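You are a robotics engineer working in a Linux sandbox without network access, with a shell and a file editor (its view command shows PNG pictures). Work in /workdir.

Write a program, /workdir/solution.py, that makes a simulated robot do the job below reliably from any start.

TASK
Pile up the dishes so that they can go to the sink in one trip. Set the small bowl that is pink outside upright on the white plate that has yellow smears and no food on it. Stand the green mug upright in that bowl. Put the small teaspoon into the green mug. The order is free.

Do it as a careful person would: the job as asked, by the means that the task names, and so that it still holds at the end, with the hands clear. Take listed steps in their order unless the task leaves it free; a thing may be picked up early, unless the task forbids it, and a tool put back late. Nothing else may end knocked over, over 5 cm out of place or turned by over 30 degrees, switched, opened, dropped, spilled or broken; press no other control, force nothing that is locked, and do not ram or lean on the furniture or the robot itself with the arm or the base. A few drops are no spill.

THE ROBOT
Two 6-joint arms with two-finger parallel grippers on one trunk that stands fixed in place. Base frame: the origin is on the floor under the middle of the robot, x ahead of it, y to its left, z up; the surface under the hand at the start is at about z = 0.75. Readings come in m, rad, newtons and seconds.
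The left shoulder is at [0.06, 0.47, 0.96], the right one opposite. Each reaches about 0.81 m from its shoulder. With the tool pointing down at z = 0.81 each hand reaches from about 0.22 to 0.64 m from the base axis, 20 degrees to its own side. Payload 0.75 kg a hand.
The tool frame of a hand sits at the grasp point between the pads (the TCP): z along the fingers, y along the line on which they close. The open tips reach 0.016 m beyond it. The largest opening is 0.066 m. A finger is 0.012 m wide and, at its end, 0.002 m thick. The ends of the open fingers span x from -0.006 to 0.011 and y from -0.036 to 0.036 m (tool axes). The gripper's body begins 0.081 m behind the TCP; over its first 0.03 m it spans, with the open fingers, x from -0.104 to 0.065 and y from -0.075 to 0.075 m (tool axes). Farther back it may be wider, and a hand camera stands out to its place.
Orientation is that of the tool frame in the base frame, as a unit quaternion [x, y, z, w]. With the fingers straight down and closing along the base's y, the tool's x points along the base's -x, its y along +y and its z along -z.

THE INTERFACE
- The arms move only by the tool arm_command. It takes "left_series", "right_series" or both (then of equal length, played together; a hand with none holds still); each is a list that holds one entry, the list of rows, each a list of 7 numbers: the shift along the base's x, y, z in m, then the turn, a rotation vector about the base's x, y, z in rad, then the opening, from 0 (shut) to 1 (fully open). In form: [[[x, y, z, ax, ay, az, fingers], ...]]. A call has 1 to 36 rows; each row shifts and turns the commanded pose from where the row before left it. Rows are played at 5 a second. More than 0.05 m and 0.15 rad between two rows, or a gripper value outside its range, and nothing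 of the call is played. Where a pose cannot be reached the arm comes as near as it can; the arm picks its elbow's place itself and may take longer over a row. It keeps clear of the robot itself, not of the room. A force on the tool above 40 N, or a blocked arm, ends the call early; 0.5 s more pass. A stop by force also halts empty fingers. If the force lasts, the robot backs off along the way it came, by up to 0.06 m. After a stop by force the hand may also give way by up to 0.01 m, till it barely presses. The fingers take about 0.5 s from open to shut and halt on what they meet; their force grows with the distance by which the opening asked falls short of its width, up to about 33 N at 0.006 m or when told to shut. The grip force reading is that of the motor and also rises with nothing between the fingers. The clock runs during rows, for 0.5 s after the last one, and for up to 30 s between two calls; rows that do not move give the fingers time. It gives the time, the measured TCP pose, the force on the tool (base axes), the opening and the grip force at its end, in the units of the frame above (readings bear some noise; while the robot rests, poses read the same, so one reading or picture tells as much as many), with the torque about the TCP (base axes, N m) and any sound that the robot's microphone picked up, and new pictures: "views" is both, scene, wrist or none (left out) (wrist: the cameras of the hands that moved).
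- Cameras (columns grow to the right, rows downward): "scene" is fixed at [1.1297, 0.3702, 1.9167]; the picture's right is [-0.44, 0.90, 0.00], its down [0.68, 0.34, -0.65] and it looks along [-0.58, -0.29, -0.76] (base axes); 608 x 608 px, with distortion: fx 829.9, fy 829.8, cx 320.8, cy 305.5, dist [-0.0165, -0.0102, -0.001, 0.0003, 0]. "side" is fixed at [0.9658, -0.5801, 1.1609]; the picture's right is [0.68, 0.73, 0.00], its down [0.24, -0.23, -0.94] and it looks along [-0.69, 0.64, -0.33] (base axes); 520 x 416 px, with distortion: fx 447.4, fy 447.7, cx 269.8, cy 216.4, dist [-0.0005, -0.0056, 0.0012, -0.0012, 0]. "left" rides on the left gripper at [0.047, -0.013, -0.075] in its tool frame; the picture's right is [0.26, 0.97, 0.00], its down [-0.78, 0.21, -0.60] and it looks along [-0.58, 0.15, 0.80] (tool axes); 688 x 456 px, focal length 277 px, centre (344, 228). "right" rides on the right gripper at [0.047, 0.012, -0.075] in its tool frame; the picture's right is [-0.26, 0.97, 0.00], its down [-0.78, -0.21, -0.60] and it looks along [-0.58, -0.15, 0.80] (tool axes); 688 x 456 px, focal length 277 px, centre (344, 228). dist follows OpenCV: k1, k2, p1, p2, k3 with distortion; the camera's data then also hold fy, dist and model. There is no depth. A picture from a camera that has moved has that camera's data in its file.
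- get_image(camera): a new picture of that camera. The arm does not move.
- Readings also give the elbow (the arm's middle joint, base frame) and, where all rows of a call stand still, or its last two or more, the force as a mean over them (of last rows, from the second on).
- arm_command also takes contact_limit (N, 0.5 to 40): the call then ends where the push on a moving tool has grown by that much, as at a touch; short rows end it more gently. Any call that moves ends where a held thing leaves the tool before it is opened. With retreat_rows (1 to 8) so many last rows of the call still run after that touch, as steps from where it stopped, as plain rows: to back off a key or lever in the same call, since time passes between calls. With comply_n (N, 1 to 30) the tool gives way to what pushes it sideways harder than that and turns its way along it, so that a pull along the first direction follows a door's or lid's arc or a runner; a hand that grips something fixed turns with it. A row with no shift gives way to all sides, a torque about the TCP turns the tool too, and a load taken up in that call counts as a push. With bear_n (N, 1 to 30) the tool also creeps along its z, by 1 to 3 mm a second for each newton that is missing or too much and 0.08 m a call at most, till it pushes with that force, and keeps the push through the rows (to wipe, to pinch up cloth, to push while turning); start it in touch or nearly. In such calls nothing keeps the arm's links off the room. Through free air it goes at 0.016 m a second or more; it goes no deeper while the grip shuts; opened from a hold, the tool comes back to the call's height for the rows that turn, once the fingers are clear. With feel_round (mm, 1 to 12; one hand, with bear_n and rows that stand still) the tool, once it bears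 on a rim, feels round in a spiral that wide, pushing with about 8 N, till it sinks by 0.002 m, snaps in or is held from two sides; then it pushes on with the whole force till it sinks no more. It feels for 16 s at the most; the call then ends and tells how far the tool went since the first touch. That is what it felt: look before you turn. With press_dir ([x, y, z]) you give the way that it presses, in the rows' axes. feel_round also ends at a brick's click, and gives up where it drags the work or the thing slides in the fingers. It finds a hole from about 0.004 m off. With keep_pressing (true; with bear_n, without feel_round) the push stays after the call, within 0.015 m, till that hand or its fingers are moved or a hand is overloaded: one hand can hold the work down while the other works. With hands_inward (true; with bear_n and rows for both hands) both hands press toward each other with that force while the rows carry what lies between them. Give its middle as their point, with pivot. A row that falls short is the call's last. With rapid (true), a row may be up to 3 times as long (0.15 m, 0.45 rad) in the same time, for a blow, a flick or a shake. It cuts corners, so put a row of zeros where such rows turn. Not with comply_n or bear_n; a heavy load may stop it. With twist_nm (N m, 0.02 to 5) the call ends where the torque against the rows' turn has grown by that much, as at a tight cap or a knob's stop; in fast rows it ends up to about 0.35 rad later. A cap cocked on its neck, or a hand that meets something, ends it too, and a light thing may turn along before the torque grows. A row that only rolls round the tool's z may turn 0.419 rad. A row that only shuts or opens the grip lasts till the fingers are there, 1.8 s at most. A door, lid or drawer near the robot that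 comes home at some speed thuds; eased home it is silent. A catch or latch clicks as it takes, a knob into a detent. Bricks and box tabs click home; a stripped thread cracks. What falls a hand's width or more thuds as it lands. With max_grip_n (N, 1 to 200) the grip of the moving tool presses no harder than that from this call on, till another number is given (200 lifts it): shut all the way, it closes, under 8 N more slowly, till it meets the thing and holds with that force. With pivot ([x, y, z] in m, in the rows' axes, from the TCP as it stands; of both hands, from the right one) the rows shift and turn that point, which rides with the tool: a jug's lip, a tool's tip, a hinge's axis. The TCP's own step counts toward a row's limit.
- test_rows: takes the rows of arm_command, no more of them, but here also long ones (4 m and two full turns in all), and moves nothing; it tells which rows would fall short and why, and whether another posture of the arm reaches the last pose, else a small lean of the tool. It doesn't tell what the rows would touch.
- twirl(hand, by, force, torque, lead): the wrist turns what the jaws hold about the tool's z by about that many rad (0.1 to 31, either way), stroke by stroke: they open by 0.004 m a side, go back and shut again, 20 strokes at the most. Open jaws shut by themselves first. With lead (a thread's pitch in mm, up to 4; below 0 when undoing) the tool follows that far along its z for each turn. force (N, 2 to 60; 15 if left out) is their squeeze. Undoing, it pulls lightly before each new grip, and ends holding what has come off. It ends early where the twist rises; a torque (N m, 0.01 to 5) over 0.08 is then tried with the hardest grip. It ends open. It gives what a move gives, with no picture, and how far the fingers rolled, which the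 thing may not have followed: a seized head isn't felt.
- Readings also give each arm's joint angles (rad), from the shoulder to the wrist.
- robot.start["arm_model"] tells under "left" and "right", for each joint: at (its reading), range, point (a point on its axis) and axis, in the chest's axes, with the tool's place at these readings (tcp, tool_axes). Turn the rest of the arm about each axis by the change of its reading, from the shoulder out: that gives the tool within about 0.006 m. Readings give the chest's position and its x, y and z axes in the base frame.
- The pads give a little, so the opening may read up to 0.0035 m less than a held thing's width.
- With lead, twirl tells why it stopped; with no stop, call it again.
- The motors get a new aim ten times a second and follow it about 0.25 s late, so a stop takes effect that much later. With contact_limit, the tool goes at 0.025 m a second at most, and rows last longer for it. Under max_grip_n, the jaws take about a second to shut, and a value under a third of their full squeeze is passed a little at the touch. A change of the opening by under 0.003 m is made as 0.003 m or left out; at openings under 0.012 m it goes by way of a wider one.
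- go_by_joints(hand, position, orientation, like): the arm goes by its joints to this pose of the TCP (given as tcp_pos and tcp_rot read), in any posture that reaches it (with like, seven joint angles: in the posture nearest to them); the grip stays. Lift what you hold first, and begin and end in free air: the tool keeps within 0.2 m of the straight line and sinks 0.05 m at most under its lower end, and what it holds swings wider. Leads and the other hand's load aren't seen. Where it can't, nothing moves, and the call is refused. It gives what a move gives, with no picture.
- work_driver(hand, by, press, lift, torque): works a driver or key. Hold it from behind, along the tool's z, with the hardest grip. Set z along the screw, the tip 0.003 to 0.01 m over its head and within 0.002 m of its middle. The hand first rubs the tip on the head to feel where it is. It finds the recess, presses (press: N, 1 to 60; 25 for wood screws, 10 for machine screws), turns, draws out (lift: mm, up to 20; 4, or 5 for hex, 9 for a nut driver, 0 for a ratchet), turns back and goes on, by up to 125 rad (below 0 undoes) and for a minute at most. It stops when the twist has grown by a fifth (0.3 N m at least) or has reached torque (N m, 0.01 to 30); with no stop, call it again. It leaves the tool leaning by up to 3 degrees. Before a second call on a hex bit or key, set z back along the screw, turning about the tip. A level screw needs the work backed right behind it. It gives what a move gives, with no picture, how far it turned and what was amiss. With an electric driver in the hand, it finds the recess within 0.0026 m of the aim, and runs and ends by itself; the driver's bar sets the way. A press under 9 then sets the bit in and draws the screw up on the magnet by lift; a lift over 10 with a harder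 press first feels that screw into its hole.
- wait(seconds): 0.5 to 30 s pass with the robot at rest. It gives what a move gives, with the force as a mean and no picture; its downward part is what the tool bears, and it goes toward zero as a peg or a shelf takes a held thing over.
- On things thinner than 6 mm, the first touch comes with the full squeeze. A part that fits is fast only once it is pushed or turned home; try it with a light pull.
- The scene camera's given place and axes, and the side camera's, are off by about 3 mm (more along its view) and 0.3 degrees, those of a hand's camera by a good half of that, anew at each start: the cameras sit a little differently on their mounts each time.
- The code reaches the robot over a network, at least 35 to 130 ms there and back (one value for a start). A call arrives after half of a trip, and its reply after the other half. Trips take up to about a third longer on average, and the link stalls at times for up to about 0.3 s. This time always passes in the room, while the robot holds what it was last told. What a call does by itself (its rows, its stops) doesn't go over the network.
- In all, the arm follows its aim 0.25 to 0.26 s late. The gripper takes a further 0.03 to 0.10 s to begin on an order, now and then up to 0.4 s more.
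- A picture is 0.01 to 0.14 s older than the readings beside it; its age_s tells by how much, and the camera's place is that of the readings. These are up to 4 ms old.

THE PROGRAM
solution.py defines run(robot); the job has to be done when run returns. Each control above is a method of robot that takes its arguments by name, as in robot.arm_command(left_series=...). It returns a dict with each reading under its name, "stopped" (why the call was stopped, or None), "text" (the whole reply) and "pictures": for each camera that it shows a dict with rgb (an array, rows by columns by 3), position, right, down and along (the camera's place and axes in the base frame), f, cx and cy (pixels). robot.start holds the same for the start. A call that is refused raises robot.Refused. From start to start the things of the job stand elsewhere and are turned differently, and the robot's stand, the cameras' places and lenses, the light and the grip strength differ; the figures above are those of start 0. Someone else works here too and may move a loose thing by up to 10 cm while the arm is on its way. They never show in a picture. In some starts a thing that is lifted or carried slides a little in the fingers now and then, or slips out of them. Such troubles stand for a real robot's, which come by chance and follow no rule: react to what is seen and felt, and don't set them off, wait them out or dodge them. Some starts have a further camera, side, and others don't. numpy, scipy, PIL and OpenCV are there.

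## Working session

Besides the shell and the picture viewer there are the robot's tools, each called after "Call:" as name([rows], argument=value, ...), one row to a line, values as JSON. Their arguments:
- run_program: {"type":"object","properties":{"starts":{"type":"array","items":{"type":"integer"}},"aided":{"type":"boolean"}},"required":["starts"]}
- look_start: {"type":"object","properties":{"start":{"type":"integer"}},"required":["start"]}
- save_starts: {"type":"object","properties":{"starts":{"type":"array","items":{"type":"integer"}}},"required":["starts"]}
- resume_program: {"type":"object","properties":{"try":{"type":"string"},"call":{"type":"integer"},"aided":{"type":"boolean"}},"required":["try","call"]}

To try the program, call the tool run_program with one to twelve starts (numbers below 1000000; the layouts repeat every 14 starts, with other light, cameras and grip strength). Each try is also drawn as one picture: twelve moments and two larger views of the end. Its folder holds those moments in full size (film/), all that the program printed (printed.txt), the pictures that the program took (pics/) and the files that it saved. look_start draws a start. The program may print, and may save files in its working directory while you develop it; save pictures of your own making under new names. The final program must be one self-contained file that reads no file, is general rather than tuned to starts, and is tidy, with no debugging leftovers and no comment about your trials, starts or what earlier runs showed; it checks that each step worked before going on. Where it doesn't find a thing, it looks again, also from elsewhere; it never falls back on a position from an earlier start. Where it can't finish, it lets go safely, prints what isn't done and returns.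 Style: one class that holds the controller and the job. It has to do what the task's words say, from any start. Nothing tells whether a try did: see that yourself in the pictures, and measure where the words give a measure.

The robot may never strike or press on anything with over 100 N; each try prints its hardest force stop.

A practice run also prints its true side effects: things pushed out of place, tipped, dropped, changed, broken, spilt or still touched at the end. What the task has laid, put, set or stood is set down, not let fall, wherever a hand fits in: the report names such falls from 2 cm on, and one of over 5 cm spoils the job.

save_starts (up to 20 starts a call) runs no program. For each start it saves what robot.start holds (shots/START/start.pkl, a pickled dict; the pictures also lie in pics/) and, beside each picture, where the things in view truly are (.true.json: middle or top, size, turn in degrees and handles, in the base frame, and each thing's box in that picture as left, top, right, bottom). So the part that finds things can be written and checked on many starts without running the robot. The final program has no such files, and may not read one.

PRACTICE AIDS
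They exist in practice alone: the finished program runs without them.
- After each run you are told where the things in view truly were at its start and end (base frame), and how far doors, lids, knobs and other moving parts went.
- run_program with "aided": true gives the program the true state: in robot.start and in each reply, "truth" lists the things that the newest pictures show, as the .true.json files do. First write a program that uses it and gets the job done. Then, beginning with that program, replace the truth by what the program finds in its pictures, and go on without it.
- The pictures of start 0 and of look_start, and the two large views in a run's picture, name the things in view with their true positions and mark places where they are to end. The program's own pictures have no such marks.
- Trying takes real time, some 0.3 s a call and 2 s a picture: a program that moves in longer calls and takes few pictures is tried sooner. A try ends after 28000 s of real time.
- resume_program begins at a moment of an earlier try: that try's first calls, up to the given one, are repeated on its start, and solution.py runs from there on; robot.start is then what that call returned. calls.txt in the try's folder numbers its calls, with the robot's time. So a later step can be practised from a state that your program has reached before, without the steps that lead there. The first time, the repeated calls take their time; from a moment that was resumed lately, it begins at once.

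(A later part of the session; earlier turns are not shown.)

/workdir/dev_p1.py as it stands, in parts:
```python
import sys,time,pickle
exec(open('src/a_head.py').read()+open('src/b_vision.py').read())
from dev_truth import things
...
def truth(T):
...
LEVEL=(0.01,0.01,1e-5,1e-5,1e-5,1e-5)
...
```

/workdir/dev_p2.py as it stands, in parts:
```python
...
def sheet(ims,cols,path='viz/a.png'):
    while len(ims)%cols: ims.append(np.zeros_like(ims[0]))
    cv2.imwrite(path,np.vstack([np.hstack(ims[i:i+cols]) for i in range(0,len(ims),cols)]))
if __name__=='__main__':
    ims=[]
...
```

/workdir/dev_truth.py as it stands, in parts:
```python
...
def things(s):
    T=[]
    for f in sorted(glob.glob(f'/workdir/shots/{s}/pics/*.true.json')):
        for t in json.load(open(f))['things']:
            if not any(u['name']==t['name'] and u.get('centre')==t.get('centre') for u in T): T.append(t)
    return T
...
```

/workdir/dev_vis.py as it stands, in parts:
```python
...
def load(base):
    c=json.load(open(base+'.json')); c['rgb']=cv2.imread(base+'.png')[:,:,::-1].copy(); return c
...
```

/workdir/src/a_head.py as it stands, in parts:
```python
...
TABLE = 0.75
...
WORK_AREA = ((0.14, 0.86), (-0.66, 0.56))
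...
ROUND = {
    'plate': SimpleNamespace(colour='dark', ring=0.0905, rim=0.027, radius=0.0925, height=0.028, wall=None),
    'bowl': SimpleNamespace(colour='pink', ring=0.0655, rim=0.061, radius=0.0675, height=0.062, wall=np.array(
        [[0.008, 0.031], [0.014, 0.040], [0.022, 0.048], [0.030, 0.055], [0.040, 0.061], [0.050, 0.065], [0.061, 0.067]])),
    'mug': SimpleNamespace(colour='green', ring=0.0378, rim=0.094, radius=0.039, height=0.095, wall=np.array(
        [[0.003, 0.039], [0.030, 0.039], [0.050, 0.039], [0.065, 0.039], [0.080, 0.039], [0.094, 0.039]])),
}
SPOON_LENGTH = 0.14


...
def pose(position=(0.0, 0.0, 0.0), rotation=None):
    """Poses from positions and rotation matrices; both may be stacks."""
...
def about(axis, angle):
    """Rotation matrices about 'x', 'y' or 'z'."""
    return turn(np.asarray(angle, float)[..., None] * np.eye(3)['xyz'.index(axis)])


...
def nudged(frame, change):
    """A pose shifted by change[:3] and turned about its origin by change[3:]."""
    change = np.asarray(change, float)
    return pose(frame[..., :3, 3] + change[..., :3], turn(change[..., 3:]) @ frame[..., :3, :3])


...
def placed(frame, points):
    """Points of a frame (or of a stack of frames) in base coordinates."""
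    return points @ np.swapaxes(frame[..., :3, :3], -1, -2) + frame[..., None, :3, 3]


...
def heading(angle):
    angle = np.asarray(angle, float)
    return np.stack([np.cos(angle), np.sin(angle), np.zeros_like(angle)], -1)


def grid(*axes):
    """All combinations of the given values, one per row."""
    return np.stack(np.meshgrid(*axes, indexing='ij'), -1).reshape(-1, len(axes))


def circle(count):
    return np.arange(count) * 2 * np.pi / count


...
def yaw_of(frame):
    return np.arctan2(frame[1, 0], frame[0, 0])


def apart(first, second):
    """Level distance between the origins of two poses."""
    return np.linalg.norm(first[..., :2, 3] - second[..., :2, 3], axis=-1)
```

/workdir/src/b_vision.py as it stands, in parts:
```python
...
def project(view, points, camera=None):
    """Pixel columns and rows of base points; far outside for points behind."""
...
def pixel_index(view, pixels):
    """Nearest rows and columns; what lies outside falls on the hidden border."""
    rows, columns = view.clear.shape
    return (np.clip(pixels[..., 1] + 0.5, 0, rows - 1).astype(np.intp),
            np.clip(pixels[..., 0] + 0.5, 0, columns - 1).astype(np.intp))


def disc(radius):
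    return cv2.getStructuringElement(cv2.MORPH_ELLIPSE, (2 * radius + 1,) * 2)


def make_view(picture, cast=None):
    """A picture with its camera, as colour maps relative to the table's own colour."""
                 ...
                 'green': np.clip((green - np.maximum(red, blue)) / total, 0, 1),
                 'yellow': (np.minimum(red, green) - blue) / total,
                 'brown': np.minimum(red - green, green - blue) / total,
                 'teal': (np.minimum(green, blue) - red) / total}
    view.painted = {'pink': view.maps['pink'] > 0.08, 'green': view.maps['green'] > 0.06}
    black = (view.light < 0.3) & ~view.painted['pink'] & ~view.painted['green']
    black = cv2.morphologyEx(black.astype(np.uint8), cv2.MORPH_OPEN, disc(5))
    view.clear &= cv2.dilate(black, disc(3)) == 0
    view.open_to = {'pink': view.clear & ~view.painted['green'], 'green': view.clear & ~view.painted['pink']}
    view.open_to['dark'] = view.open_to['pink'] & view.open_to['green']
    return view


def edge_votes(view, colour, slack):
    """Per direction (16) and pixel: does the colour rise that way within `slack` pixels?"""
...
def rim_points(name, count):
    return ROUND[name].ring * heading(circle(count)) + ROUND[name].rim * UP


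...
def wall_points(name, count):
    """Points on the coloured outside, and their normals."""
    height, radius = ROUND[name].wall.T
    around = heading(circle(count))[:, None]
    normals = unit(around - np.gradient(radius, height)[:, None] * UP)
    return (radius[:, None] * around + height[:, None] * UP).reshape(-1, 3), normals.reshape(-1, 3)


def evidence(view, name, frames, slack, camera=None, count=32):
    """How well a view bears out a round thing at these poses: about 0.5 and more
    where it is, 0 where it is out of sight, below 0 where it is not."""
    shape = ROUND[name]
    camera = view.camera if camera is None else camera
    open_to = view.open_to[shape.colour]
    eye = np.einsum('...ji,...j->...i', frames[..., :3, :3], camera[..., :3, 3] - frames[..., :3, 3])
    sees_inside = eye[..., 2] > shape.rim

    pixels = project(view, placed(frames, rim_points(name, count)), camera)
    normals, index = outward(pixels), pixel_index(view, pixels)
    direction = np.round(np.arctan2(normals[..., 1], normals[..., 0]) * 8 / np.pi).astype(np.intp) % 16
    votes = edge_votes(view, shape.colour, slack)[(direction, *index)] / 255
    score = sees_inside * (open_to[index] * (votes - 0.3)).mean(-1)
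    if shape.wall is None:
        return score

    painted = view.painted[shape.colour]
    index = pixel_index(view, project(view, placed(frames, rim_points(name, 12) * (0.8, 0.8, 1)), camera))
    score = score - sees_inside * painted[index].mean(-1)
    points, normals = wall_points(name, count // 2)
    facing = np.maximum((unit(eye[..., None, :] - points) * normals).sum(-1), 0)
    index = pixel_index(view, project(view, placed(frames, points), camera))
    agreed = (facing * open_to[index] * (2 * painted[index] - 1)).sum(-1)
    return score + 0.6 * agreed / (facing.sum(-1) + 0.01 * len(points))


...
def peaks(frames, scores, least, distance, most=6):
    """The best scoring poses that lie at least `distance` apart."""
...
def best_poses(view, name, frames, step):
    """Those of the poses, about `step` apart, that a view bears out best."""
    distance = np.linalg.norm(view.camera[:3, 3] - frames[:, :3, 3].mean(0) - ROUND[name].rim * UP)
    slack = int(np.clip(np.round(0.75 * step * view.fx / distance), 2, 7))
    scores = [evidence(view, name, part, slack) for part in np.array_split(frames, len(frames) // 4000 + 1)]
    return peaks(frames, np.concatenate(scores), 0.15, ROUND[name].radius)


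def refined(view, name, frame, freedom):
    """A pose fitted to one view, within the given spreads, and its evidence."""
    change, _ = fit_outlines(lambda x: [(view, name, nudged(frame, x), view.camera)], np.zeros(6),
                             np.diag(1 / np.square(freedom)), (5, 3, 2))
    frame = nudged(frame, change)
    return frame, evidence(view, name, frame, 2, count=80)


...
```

```bash
cd /workdir; python3 - <<'EOF'
s=open('src/a_head.py').read()
s=s.replace("ring=0.0905, rim=0.027","ring=0.0905, rim=0.0245").replace("ring=0.0655, rim=0.061","ring=0.0655, rim=0.0605")
s=s.replace("ring=0.0378, rim=0.094","ring=0.0363, rim=0.0935")
s=s.replace("[[0.003, 0.039], [0.030, 0.039], [0.050, 0.039], [0.065, 0.039], [0.080, 0.039], [0.094, 0.039]])),\n","[[0.003, 0.038], [0.030, 0.038], [0.050, 0.038], [0.065, 0.038], [0.080, 0.038], [0.093, 0.038]])),\n    'cup': SimpleNamespace(colour='dark', ring=0.038, rim=0.091, radius=0.042, height=0.095, wall=None),\n")
s=s.replace("SPOON_LENGTH = 0.14\n",'''# The teaspoon as it lies: place along it, half width and height.
SPOON = np.array([[-0.070, 0.0035, 0.006], [-0.062, 0.0045, 0.005], [-0.045, 0.0040, 0.004],
                  [-0.010, 0.0028, 0.009], [0.018, 0.0020, 0.013], [0.026, 0.0040, 0.012],
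                  [0.032, 0.0110, 0.010], [0.045, 0.0145, 0.009], [0.060, 0.0110, 0.009],
                  [0.070, 0.0030, 0.010]])
# The middle of the mug's handle, as distance from the axis and height.
HANDLE = np.array([[0.046, 0.082], [0.056, 0.080], [0.065, 0.073], [0.071, 0.062],
                   [0.071, 0.050], [0.065, 0.039], [0.056, 0.032], [0.046, 0.029]])
''')
open('src/a_head.py','w').write(s)
s=open('src/b_vision.py').read()
s=s.replace('''    votes = edge_votes(view, shape.colour, slack)[(direction, *index)] / 255
    score = sees_inside * (open_to[index] * (votes - 0.3)).mean(-1)
''','''    layers = edge_votes(view, shape.colour, slack)
    votes = layers[(direction, *index)]
    if name == 'cup':
        votes = np.maximum(votes, layers[((direction + 8) % 16, *index)])
    score = sees_inside * (open_to[index] * (votes / 255 - 0.3)).mean(-1)
''')
s+='''
def silhouette(view, name, frame, margin=0):
    """The pixels that a round thing covers, without any handle."""
    shape = ROUND[name]
    points = rim_points(name, 40) * (shape.radius / shape.ring, shape.radius / shape.ring, 1)
    points = np.r_[points, points * (1, 1, 0.5) if shape.wall is None else wall_points(name, 40)[0]]
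    pixels = project(view, placed(frame, points))
    mask = np.zeros(view.clear.shape, np.uint8)
    if np.abs(pixels).max() < 2e4:
        cv2.fillConvexPoly(mask, cv2.convexHull(np.round(pixels).astype(np.int32)), 1)
    return cv2.dilate(mask, disc(margin)) > 0


def handle_evidence(view, frame):
    """For each of 72 turns of the mug about its axis, how well a view shows the handle there."""
    points = placed(frame @ pose(rotation=about('z', circle(72))), np.insert(HANDLE, 1, 0.0, axis=1))
    index = pixel_index(view, project(view, points))
    telling = view.open_to['green'] & ~silhouette(view, 'mug', frame, 2)
    return (telling[index] * (2 * view.painted['green'][index] - 1)).mean(-1)


def spoon_points(along, across, margin=0.0):
    """Points of the spoon: `across` runs from -1 to 1 over its width plus a margin."""
    along, across = grid(along, across).T
    half = np.interp(along, SPOON[:, 0], SPOON[:, 1]) + margin
    return np.c_[along, across * half, np.interp(along, SPOON[:, 0], SPOON[:, 2])]


def spoon_evidence(view, frames, slack, head_only=False):
    """How well a view shows bright metal against a plain ground at these poses (up to 1)."""
    if ('shade', slack) not in view.votes:
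        view.votes['shade', slack] = cv2.dilate(view.maps['dark'], disc(slack))

    def sample(points, shade):
        index = pixel_index(view, project(view, placed(frames, points)))
        return shade[index], view.open_to['dark'][index] | (view.light[index] < 0.3) & view.metal[index]

    ring = SPOON[7] * (1, 0, 1) + 0.031 * heading(circle(12))
    around = ring if head_only else np.r_[spoon_points(np.arange(-0.07, 0.071, 0.014), (-1, 1), 0.010),
                                          spoon_points((-0.080, 0.079), (-1, 0, 1))]
    ground, in_sight = sample(around, view.maps['dark'])
    level = np.median(ground, -1)[..., None]

    def odd(shade):
        return np.clip((np.abs(shade - level) - 0.05) / 0.11, 0, 1)

    clutter = (odd(ground) * in_sight).mean(-1)
    shade, in_sight = sample(spoon_points(np.arange(0.032, 0.068, 0.008), (-0.75, 0, 0.75)), view.votes['shade', slack])
    head = (odd(shade) * in_sight).mean(-1)
    if head_only:
        return head - 1.3 * clutter
    shade, in_sight = sample(spoon_points(np.arange(-0.067, 0.026, 0.005), (-0.5, 0.5)), view.votes['shade', slack])
    return np.sqrt(head * (odd(shade) * in_sight).mean(-1)) - 1.3 * clutter


def find_spoon(view, area):
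    """The most spoon-like pose on the table within an area, and its evidence."""
    head = pose((-SPOON[7, 0], 0.0, 0.0))
    spots = pose(grid(np.arange(*area[0], 0.006), np.arange(*area[1], 0.006), [TABLE]))
    distance = np.linalg.norm(view.camera[:3, 3] - spots[:, :3, 3].mean(0))
    slack = int(np.clip(np.round(0.0025 * view.fx / distance), 1, 6))
    best = (None, 0.0)
    for spot, _ in peaks(spots, spoon_evidence(view, spots @ head, 1, head_only=True), 0.15, 0.02, most=14):
        moves = grid(*[(-0.005, 0.0, 0.005)] * 2, [0.0], [0.0], [0.0], circle(90))
        frames = nudged(spot, moves) @ head
        frame = frames[spoon_evidence(view, frames, slack).argmax()]
        for step in (0.002, 0.001):
            moves = grid(*[np.arange(-2, 3) * step] * 2, [0.0], [0.0], [0.0], np.arange(-2, 3) * step * 15)
            frames = nudged(frame, moves)
            scores = spoon_evidence(view, frames, 0)
            frame = nudged(frame, moves[np.argsort(scores)[-6:]].mean(0))
        if scores.max() > best[1]:
            best = (frame, scores.max())
    return best

'''
s=s.replace("    view.open_to = {","    view.metal = cv2.dilate(cv2.morphologyEx(black, cv2.MORPH_OPEN, disc(int(view.fx > 400 and 11 or 30))), disc(3)) == 0\n    view.open_to = {")
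open('src/b_vision.py','w').write(s)
EOF
cat > dev_p4.py <<'EOF'
from dev_p2 import *
from dev_p3 import cam_search
for s in range(60):
    d=pickle.load(open(f'shots/{s}/start.pkl','rb')); T=truth(things(s)); t0=time.time()
    v=make_view(d['pictures']['scene'])
    f,sc=find_spoon(v,WORK_AREA); e=(f-T['spoon'])[:2,3]*1000; dy=np.degrees((yaw_of(f)-yaw_of(T['spoon'])+np.pi)%(2*np.pi)-np.pi)
    m,a=refined(v,'mug',pose(T['mug'][:3,3]),LEVEL); em=(m-T['mug'])[:2,3]*1000
    h=handle_evidence(v,m); dh=np.degrees((circle(72)[h.argmax()]-yaw_of(T['mug'])+np.pi)%(2*np.pi)-np.pi)
    v2=make_view(d['pictures']['scene']); pix=project(v2,placed(T['spoon'],spoon_points((-0.07,0,0.07),(0,))))
    rgb=d['pictures']['scene']['rgb'].copy(); mk=np.zeros(rgb.shape[:2],np.uint8); cv2.polylines(mk,[pix.astype(np.int32)],False,255,44)
    v2=make_view(dict(d['pictures']['scene'],rgb=cv2.inpaint(rgb,mk,3,cv2.INPAINT_TELEA))); f2,sc2=find_spoon(v2,WORK_AREA)
    fr=pose(grid(np.arange(*WORK_AREA[0],0.005),np.arange(*WORK_AREA[1],0.005),[TABLE]))
    cups=[refined(v,'cup',c,LEVEL) for c,_ in best_poses(v,'cup',fr,0.005)]
    tp=[t for t in things(s) if t['name']=='toothpick holder'][0]['centre']; off=np.array(tp[:2])-(0.279,-0.261)
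    print(s,'spoon %.2f next %.2f'%(sc,sc2),np.round(e-em),'%.0f'%dy,'| handle %.0f %.2f'%(dh,h.max()),'| cups',' '.join('(%.2f,%.2f) %.2f'%(*(c[:2,3]-off),a) for c,a in cups if a>0.25 and apart(c,m)>0.02))
EOF
time python3 dev_p4.py
```

```text
0 spoon 0.92 next 0.65 [3. 4.] 2 | handle -2 0.38 | cups (0.53,0.40) 0.70 (0.71,-0.28) 0.37 (0.67,0.36) 0.41 (0.67,-0.34) 0.41
1 spoon 0.67 next 0.64 [3. 4.] 2 | handle 0 0.38 | cups (0.53,0.40) 0.70 (0.67,-0.25) 0.41
2 spoon 0.91 next 0.56 [ 2. -2.] -1 | handle -1 0.75 | cups (0.54,0.40) 0.70 (0.84,0.25) 0.64 (0.68,0.36) 0.69 (0.69,-0.30) 0.47
3 spoon 0.87 next 0.58 [ 6. -1.] -1 | handle -1 0.50 | cups (0.54,0.40) 0.68 (0.68,0.36) 0.46 (0.58,0.15) 0.32 (0.69,-0.33) 0.27
4 spoon 0.99 next 0.56 [4. 0.] 0 | handle 1 0.75 | cups (0.52,0.40) 0.28
5 spoon 0.75 next 0.75 [-473.  614.] -33 | handle 3 1.00 | cups (0.67,-0.26) 0.49 (0.64,-0.28) 0.47 (0.53,0.39) 0.56 (0.63,-0.25) 0.35 (0.63,-0.33) 0.34
6 spoon 0.91 next 0.75 [-3. -3.] -0 | handle 1 0.50 | cups (0.67,0.36) 0.69 (0.53,0.39) 0.62 (0.60,0.38) 0.31 (0.67,0.24) 0.28
7 spoon 0.99 next 0.58 [ 1. -6.] 1 | handle -1 0.62 | cups (0.53,0.39) 0.62 (0.55,0.11) 0.27 (0.67,0.36) 0.30
8 spoon 0.74 next 0.68 [1. 4.] -3 | handle -1 0.50 | cups (0.53,0.40) 0.70 (0.67,-0.25) 0.36 (0.71,-0.21) 0.42 (0.67,-0.28) 0.37
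9 spoon 0.92 next 0.54 [ 8. -1.] -1 | handle -2 0.75 | cups (0.53,0.39) 0.70 (0.84,0.24) 0.66 (0.67,0.35) 0.61
10 spoon 1.00 next 0.67 [1. 3.] -0 | handle -5 1.00 | cups (0.52,0.39) 0.70 (0.66,0.36) 0.36
11 spoon 0.92 next 0.91 [4. 7.] 2 | handle -1 0.62 | cups (0.68,-0.23) 0.52 (0.75,-0.47) 0.57 (0.66,-0.26) 0.36 (0.71,-0.50) 0.40 (0.63,-0.22) 0.28
12 spoon 0.96 next 0.62 [5. 1.] 1 | handle -1 0.62 | cups (0.53,0.41) 0.70
13 spoon 0.97 next 0.62 [5. 4.] 0 | handle 2 1.00 | cups (0.67,0.35) 0.66 (0.53,0.39) 0.64 (0.83,0.24) 0.53 (0.70,-0.30) 0.31
14 spoon 0.87 next 0.68 [2. 4.] 1 | handle -2 0.50 | cups (0.53,0.39) 0.70 (0.69,-0.28) 0.50 (0.66,-0.33) 0.26 (0.72,-0.27) 0.33
15 spoon 0.98 next 0.63 [4. 1.] 0 | handle 0 1.00 | cups (0.67,0.36) 0.67 (0.53,0.40) 0.55 (0.65,-0.02) 0.26
16 spoon 0.83 next 0.83 [  21. -349.] -48 | handle -1 0.62 | cups (0.54,0.39) 0.63
17 spoon 0.96 next 0.63 [ 5. -1.] -1 | handle 4 0.38 | cups (0.52,0.40) 0.69 (0.66,0.36) 0.66 (0.36,0.17) 0.36 (0.83,0.25) 0.37
18 spoon 0.78 next 0.54 [4. 6.] 2 | handle 1 1.00 | cups 
19 spoon 0.85 next 0.57 [3. 4.] 2 | handle -2 0.25 | cups (0.52,0.40) 0.70
20 spoon 0.97 next 0.62 [-0. -2.] 1 | handle -4 0.75 | cups (0.53,0.39) 0.62 (0.67,0.36) 0.28
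21 spoon 0.99 next 0.65 [ 2. -2.] 2 | handle -1 0.62 | cups (0.53,0.39) 0.66 (0.67,0.36) 0.28
22 spoon 0.80 next 0.61 [-2.  2.] 2 | handle -6 0.38 | cups (0.53,0.39) 0.70 (0.67,0.35) 0.70 (0.74,-0.29) 0.48 (0.84,0.24) 0.39 (0.73,0.07) 0.39
23 spoon 0.97 next 0.63 [ 4. -0.] -3 | handle -2 1.00 | cups (0.53,0.39) 0.60 (0.67,0.35) 0.39
24 spoon 0.95 next 0.55 [5. 1.] -1 | handle 0 1.00 | cups 
25 spoon 0.95 next 0.63 [8. 8.] 1 | handle -6 0.50 | cups 
26 spoon 0.94 next 0.65 [2. 1.] 1 | handle -1 0.38 | cups (0.52,0.40) 0.64
27 spoon 0.96 next 0.77 [2. 3.] -1 | handle -3 0.50 | cups (0.53,0.40) 0.70 (0.67,0.36) 0.70 (0.60,0.39) 0.27
28 spoon 0.88 next 0.68 [-0.  6.] -0 | handle -2 0.62 | cups (0.70,-0.22) 0.44 (0.65,-0.24) 0.29 (0.67,-0.27) 0.40 (0.33,-0.54) 0.33 (0.66,-0.21) 0.32
29 spoon 0.83 next 0.69 [4. 2.] 3 | handle -5 0.38 | cups (0.53,0.40) 0.25
30 spoon 0.93 next 0.61 [-1. -1.] 0 | handle -1 0.38 | cups (0.53,0.40) 0.69 (0.67,0.37) 0.25
31 spoon 0.97 next 0.66 [ 4. -0.] -0 | handle -1 0.12 | cups (0.53,0.40) 0.69 (0.67,0.36) 0.70 (0.84,0.25) 0.53 (0.72,-0.31) 0.34
32 spoon 0.75 next 0.58 [1. 2.] 3 | handle -4 0.12 | cups (0.65,-0.21) 0.48 (0.64,-0.25) 0.44 (0.23,-0.54) 0.30
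33 spoon 0.72 next 0.59 [-2.  3.] 3 | handle 3 1.00 | cups (0.53,0.39) 0.70 (0.67,-0.23) 0.47 (0.65,-0.26) 0.47 (0.63,-0.22) 0.41 (0.67,0.35) 0.51
34 spoon 0.84 next 0.60 [-5.  5.] -1 | handle 1 0.62 | cups (0.58,-0.71) 0.52 (0.67,-0.24) 0.32 (0.61,-0.24) 0.34 (0.64,-0.21) 0.32 (0.47,-0.67) 0.28
35 spoon 0.98 next 0.64 [ 4. -5.] 1 | handle -1 0.25 | cups (0.53,0.39) 0.62 (0.53,0.10) 0.27
36 spoon 0.75 next 0.65 [-2. -0.] 3 | handle -1 0.12 | cups (0.53,0.39) 0.70 (0.67,0.36) 0.70 (0.69,-0.23) 0.45 (0.67,-0.31) 0.42
37 spoon 0.98 next 0.61 [3. 7.] -1 | handle -2 0.50 | cups (0.53,0.40) 0.70 (0.33,-0.53) 0.32
38 spoon 0.96 next 0.61 [ 1. -1.] -2 | handle 0 0.62 | cups (0.53,0.39) 0.61
39 spoon 0.96 next 0.66 [8. 9.] 2 | handle -1 0.38 | cups (0.69,-0.21) 0.48 (0.53,0.40) 0.56 (0.84,0.25) 0.54 (0.68,-0.27) 0.31 (0.74,-0.27) 0.34
40 spoon 0.66 next 0.66 [  80. -262.] 86 | handle 134 0.00 | cups (0.69,-0.20) 0.50 (0.72,-0.23) 0.37 (0.75,-0.43) 0.33 (0.65,-0.24) 0.47 (0.71,-0.46) 0.35
41 spoon 0.96 next 0.68 [3. 0.] -0 | handle 2 1.00 | cups (0.53,0.40) 0.69 (0.67,0.36) 0.67 (0.83,0.25) 0.33
42 spoon 0.87 next 0.69 [1. 6.] -1 | handle -2 0.75 | cups (0.69,-0.22) 0.46 (0.67,-0.27) 0.28 (0.65,-0.21) 0.34
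43 spoon 0.99 next 0.55 [ 3. -0.] 0 | handle 0 1.00 | cups (0.53,0.39) 0.64 (0.43,0.17) 0.33
44 spoon 0.82 next 0.61 [ 2. -3.] 0 | handle -1 0.62 | cups (0.53,0.40) 0.69
45 spoon 0.75 next 0.55 [2. 2.] -1 | handle -1 0.75 | cups (0.53,0.39) 0.70 (0.70,-0.23) 0.51 (0.66,-0.30) 0.38 (0.41,-0.41) 0.32 (0.33,-0.55) 0.39
46 spoon 0.80 next 0.59 [-1.  3.] 1 | handle 1 1.00 | cups 
47 spoon 0.89 next 0.69 [ 3. -1.] 1 | handle 3 0.75 | cups (0.53,0.39) 0.70 (0.67,0.36) 0.27 (0.60,0.40) 0.25
48 spoon 0.94 next 0.69 [-1. -2.] 1 | handle 1 0.75 | cups (0.67,0.36) 0.54 (0.53,0.40) 0.43
49 spoon 0.97 next 0.62 [ 1. -5.] 0 | handle -1 0.25 | cups (0.53,0.40) 0.65 (0.60,0.38) 0.28
50 spoon 0.81 next 0.64 [ 3. -2.] 0 | handle 4 1.00 | cups (0.67,0.38) 0.70 (0.53,0.41) 0.62 (0.37,0.21) 0.25 (0.72,0.24) 0.33 (0.71,-0.01) 0.33
51 spoon 0.98 next 0.67 [ 2. 13.] 0 | handle -32 0.00 | cups (0.53,0.40) 0.70 (0.65,-0.22) 0.45 (0.67,-0.19) 0.46 (0.63,-0.19) 0.40 (0.63,-0.26) 0.31
52 spoon 0.92 next 0.68 [3. 9.] -4 | handle 0 0.75 | cups (0.52,0.40) 0.70 (0.66,0.36) 0.70 (0.83,0.25) 0.70
53 spoon 0.89 next 0.73 [ 7. 10.] 3 | handle -1 0.75 | cups (0.67,-0.22) 0.46 (0.65,-0.28) 0.43 (0.75,-0.46) 0.49 (0.63,-0.21) 0.39 (0.72,-0.39) 0.39
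54 spoon 0.81 next 0.77 [ 3. -0.] 1 | handle 4 0.62 | cups (0.70,-0.25) 0.29
55 spoon 0.82 next 0.67 [0. 9.] -2 | handle -3 0.88 | cups (0.53,0.40) 0.30 (0.67,0.36) 0.29
56 spoon 0.98 next 0.59 [2. 1.] 2 | handle -2 0.38 | cups (0.68,0.36) 0.29
57 spoon 0.79 next 0.72 [3. 3.] 3 | handle -5 0.38 | cups (0.54,0.39) 0.55 (0.67,0.35) 0.26
58 spoon 0.96 next 0.63 [-0. -1.] -1 | handle -1 0.88 | cups (0.53,0.39) 0.70 (0.83,0.24) 0.58 (0.70,-0.31) 0.35 (0.67,0.35) 0.47 (0.67,-0.37) 0.28
59 spoon 0.70 next 0.58 [1. 2.] -3 | handle -1 0.75 | cups (0.53,0.40) 0.70 (0.70,-0.21) 0.48 (0.74,-0.27) 0.39 (0.68,-0.27) 0.37 (0.65,-0.25) 0.38
real	0m43.505s
user	0m39.803s
sys	0m0.866s
```

```bash
cd /workdir; cat > dev_p5.py <<'EOF'
from dev_p2 import *
def crop(v,rgb,f,txt):
    c=project(v,f[None,:3,3])[0]; k=240/130
    M=np.array([[k,0,120-k*c[0]],[0,k,120-k*c[1]]])
    im=cv2.warpAffine(np.ascontiguousarray(rgb[:,:,::-1]),M,(240,240),flags=cv2.INTER_CUBIC)
    for uv in project(v,placed(f,spoon_points((-0.07,0.07),(0,)))): cv2.circle(im,tuple(int(x) for x in M@np.r_[uv,1]),2,(255,255,0),-1)
    cv2.putText(im,txt,(4,16),0,0.55,(0,255,255),1); return im
def without(d,T):
    v=make_view(d['pictures']['scene']); pix=project(v,placed(T['spoon'],spoon_points((-0.07,0,0.07),(0,))))
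    rgb=d['pictures']['scene']['rgb'].copy(); mk=np.zeros(rgb.shape[:2],np.uint8); cv2.polylines(mk,[pix.astype(np.int32)],False,255,44)
    rgb=cv2.inpaint(rgb,mk,3,cv2.INPAINT_TELEA); return make_view(dict(d['pictures']['scene'],rgb=rgb)),rgb
if __name__=='__main__':
    ims=[]
    for s in (5,6,11,16,27,53,54,57,0,8):
        d=pickle.load(open(f'shots/{s}/start.pkl','rb')); T=truth(things(s)); v,rgb=without(d,T)
        f,sc=find_spoon(v,WORK_AREA); ims.append(crop(v,rgb,f,f'{s} false {sc:.2f}'))
    for s in (1,40,59,33,5):
        d=pickle.load(open(f'shots/{s}/start.pkl','rb')); T=truth(things(s)); v=make_view(d['pictures']['scene'])
        c=T['spoon'][:2,3]; f,sc=find_spoon(v,((c[0]-.08,c[0]+.08),(c[1]-.08,c[1]+.08))); ims.append(crop(v,d['pictures']['scene']['rgb'],f,f'{s} true {sc:.2f}'))
    sheet(ims,5)
EOF
python3 dev_p5.py
```

```text
(no output)
```

View /workdir/viz/a.png

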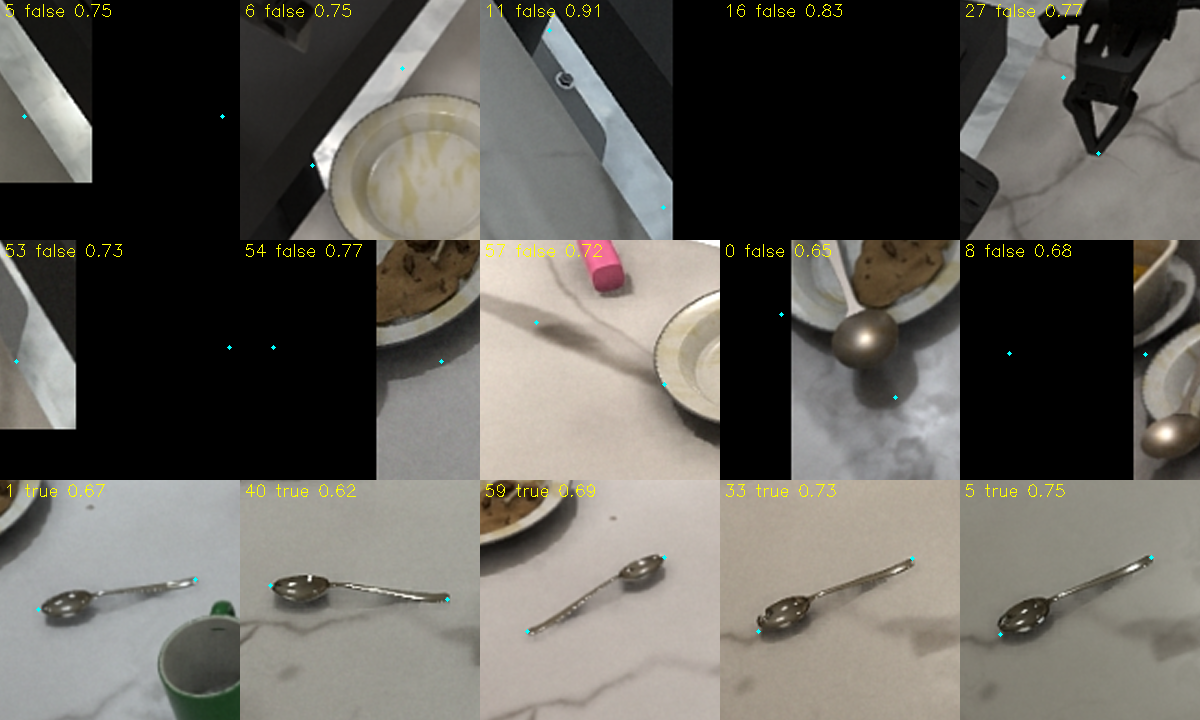

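```bash
cd /workdir; ls; cat src/a_head.py
```

```text
dev_kin.py
dev_p1.py
dev_p2.py
dev_p3.py
dev_p4.py
dev_p5.py
dev_show.py
dev_t1.py
dev_t2.py
dev_truth.py
dev_vis.py
pics
runs
shots
solution.py
src
start0
viz
"""Pile up the dishes: the pink bowl on the smeared plate, the green mug in the
bowl, the teaspoon in the mug.

Poses are 4x4 matrices in the base frame. A thing's frame has its origin under
its middle, z up, and x toward the mug's handle or the spoon's head.
"""
from types import SimpleNamespace

import cv2
import numpy as np
from scipy.ndimage import map_coordinates
from scipy.spatial.transform import Rotation

TABLE = 0.75
HANDS = ('left', 'right')
UP = np.array([0.0, 0.0, 1.0])
WORK_AREA = ((0.14, 0.86), (-0.66, 0.56))

# The round things. Going outward over the rim, at radius `ring` and height
# `rim`, the picture turns to `colour`. `wall` lists heights and radii of the
# coloured outside.
ROUND = {
    'plate': SimpleNamespace(colour='dark', ring=0.0905, rim=0.0245, radius=0.0925, height=0.028, wall=None),
    'bowl': SimpleNamespace(colour='pink', ring=0.0655, rim=0.0605, radius=0.0675, height=0.062, wall=np.array(
        [[0.008, 0.031], [0.014, 0.040], [0.022, 0.048], [0.030, 0.055], [0.040, 0.061], [0.050, 0.065], [0.061, 0.067]])),
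    'mug': SimpleNamespace(colour='green', ring=0.0363, rim=0.0935, radius=0.039, height=0.095, wall=np.array(
        [[0.003, 0.038], [0.030, 0.038], [0.050, 0.038], [0.065, 0.038], [0.080, 0.038], [0.093, 0.038]])),
    'cup': SimpleNamespace(colour='dark', ring=0.038, rim=0.091, radius=0.042, height=0.095, wall=None),
}
# The teaspoon as it lies: place along it, half width and height.
SPOON = np.array([[-0.070, 0.0035, 0.006], [-0.062, 0.0045, 0.005], [-0.045, 0.0040, 0.004],
                  [-0.010, 0.0028, 0.009], [0.018, 0.0020, 0.013], [0.026, 0.0040, 0.012],
                  [0.032, 0.0110, 0.010], [0.045, 0.0145, 0.009], [0.060, 0.0110, 0.009],
                  [0.070, 0.0030, 0.010]])
# The middle of the mug's handle, as distance from the axis and height.
HANDLE = np.array([[0.046, 0.082], [0.056, 0.080], [0.065, 0.073], [0.071, 0.062],
                   [0.071, 0.050], [0.065, 0.039], [0.056, 0.032], [0.046, 0.029]])


# ------------------------------------------------------------------ geometry

def pose(position=(0.0, 0.0, 0.0), rotation=None):
    """Poses from positions and rotation matrices; both may be stacks."""
    position = np.asarray(position, float)
    rotation = np.eye(3) if rotation is None else np.asarray(rotation, float)
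    out = np.zeros(np.broadcast_shapes(position.shape[:-1], rotation.shape[:-2]) + (4, 4))
    out[..., :3, :3], out[..., :3, 3], out[..., 3, 3] = rotation, position, 1.0
    return out


def turn(vector):
    """Rotation matrices from rotation vectors."""
    vector = np.asarray(vector, float)
    return Rotation.from_rotvec(vector.reshape(-1, 3)).as_matrix().reshape(vector.shape + (3,))


def about(axis, angle):
    """Rotation matrices about 'x', 'y' or 'z'."""
    return turn(np.asarray(angle, float)[..., None] * np.eye(3)['xyz'.index(axis)])


def turn_between(first, second):
    """The rotation vector, in base axes, that leads from one pose to another."""
    return Rotation.from_matrix(second[..., :3, :3] @ np.swapaxes(first[..., :3, :3], -1, -2)).as_rotvec()


def nudged(frame, change):
    """A pose shifted by change[:3] and turned about its origin by change[3:]."""
    change = np.asarray(change, float)
    return pose(frame[..., :3, 3] + change[..., :3], turn(change[..., 3:]) @ frame[..., :3, :3])


def shifted(frame, shift):
    return pose(frame[..., :3, 3] + shift, frame[..., :3, :3])


def placed(frame, points):
    """Points of a frame (or of a stack of frames) in base coordinates."""
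    return points @ np.swapaxes(frame[..., :3, :3], -1, -2) + frame[..., None, :3, 3]


def unit(vector):
    return vector / (np.linalg.norm(vector, axis=-1, keepdims=True) + 1e-12)


def heading(angle):
    angle = np.asarray(angle, float)
    return np.stack([np.cos(angle), np.sin(angle), np.zeros_like(angle)], -1)


def grid(*axes):
    """All combinations of the given values, one per row."""
    return np.stack(np.meshgrid(*axes, indexing='ij'), -1).reshape(-1, len(axes))


def circle(count):
    return np.arange(count) * 2 * np.pi / count


def tilt_of(frame):
    return np.degrees(np.arccos(np.clip(frame[2, 2], -1, 1)))


def yaw_of(frame):
    return np.arctan2(frame[1, 0], frame[0, 0])


def apart(first, second):
    """Level distance between the origins of two poses."""
    return np.linalg.norm(first[..., :2, 3] - second[..., :2, 3], axis=-1)
```

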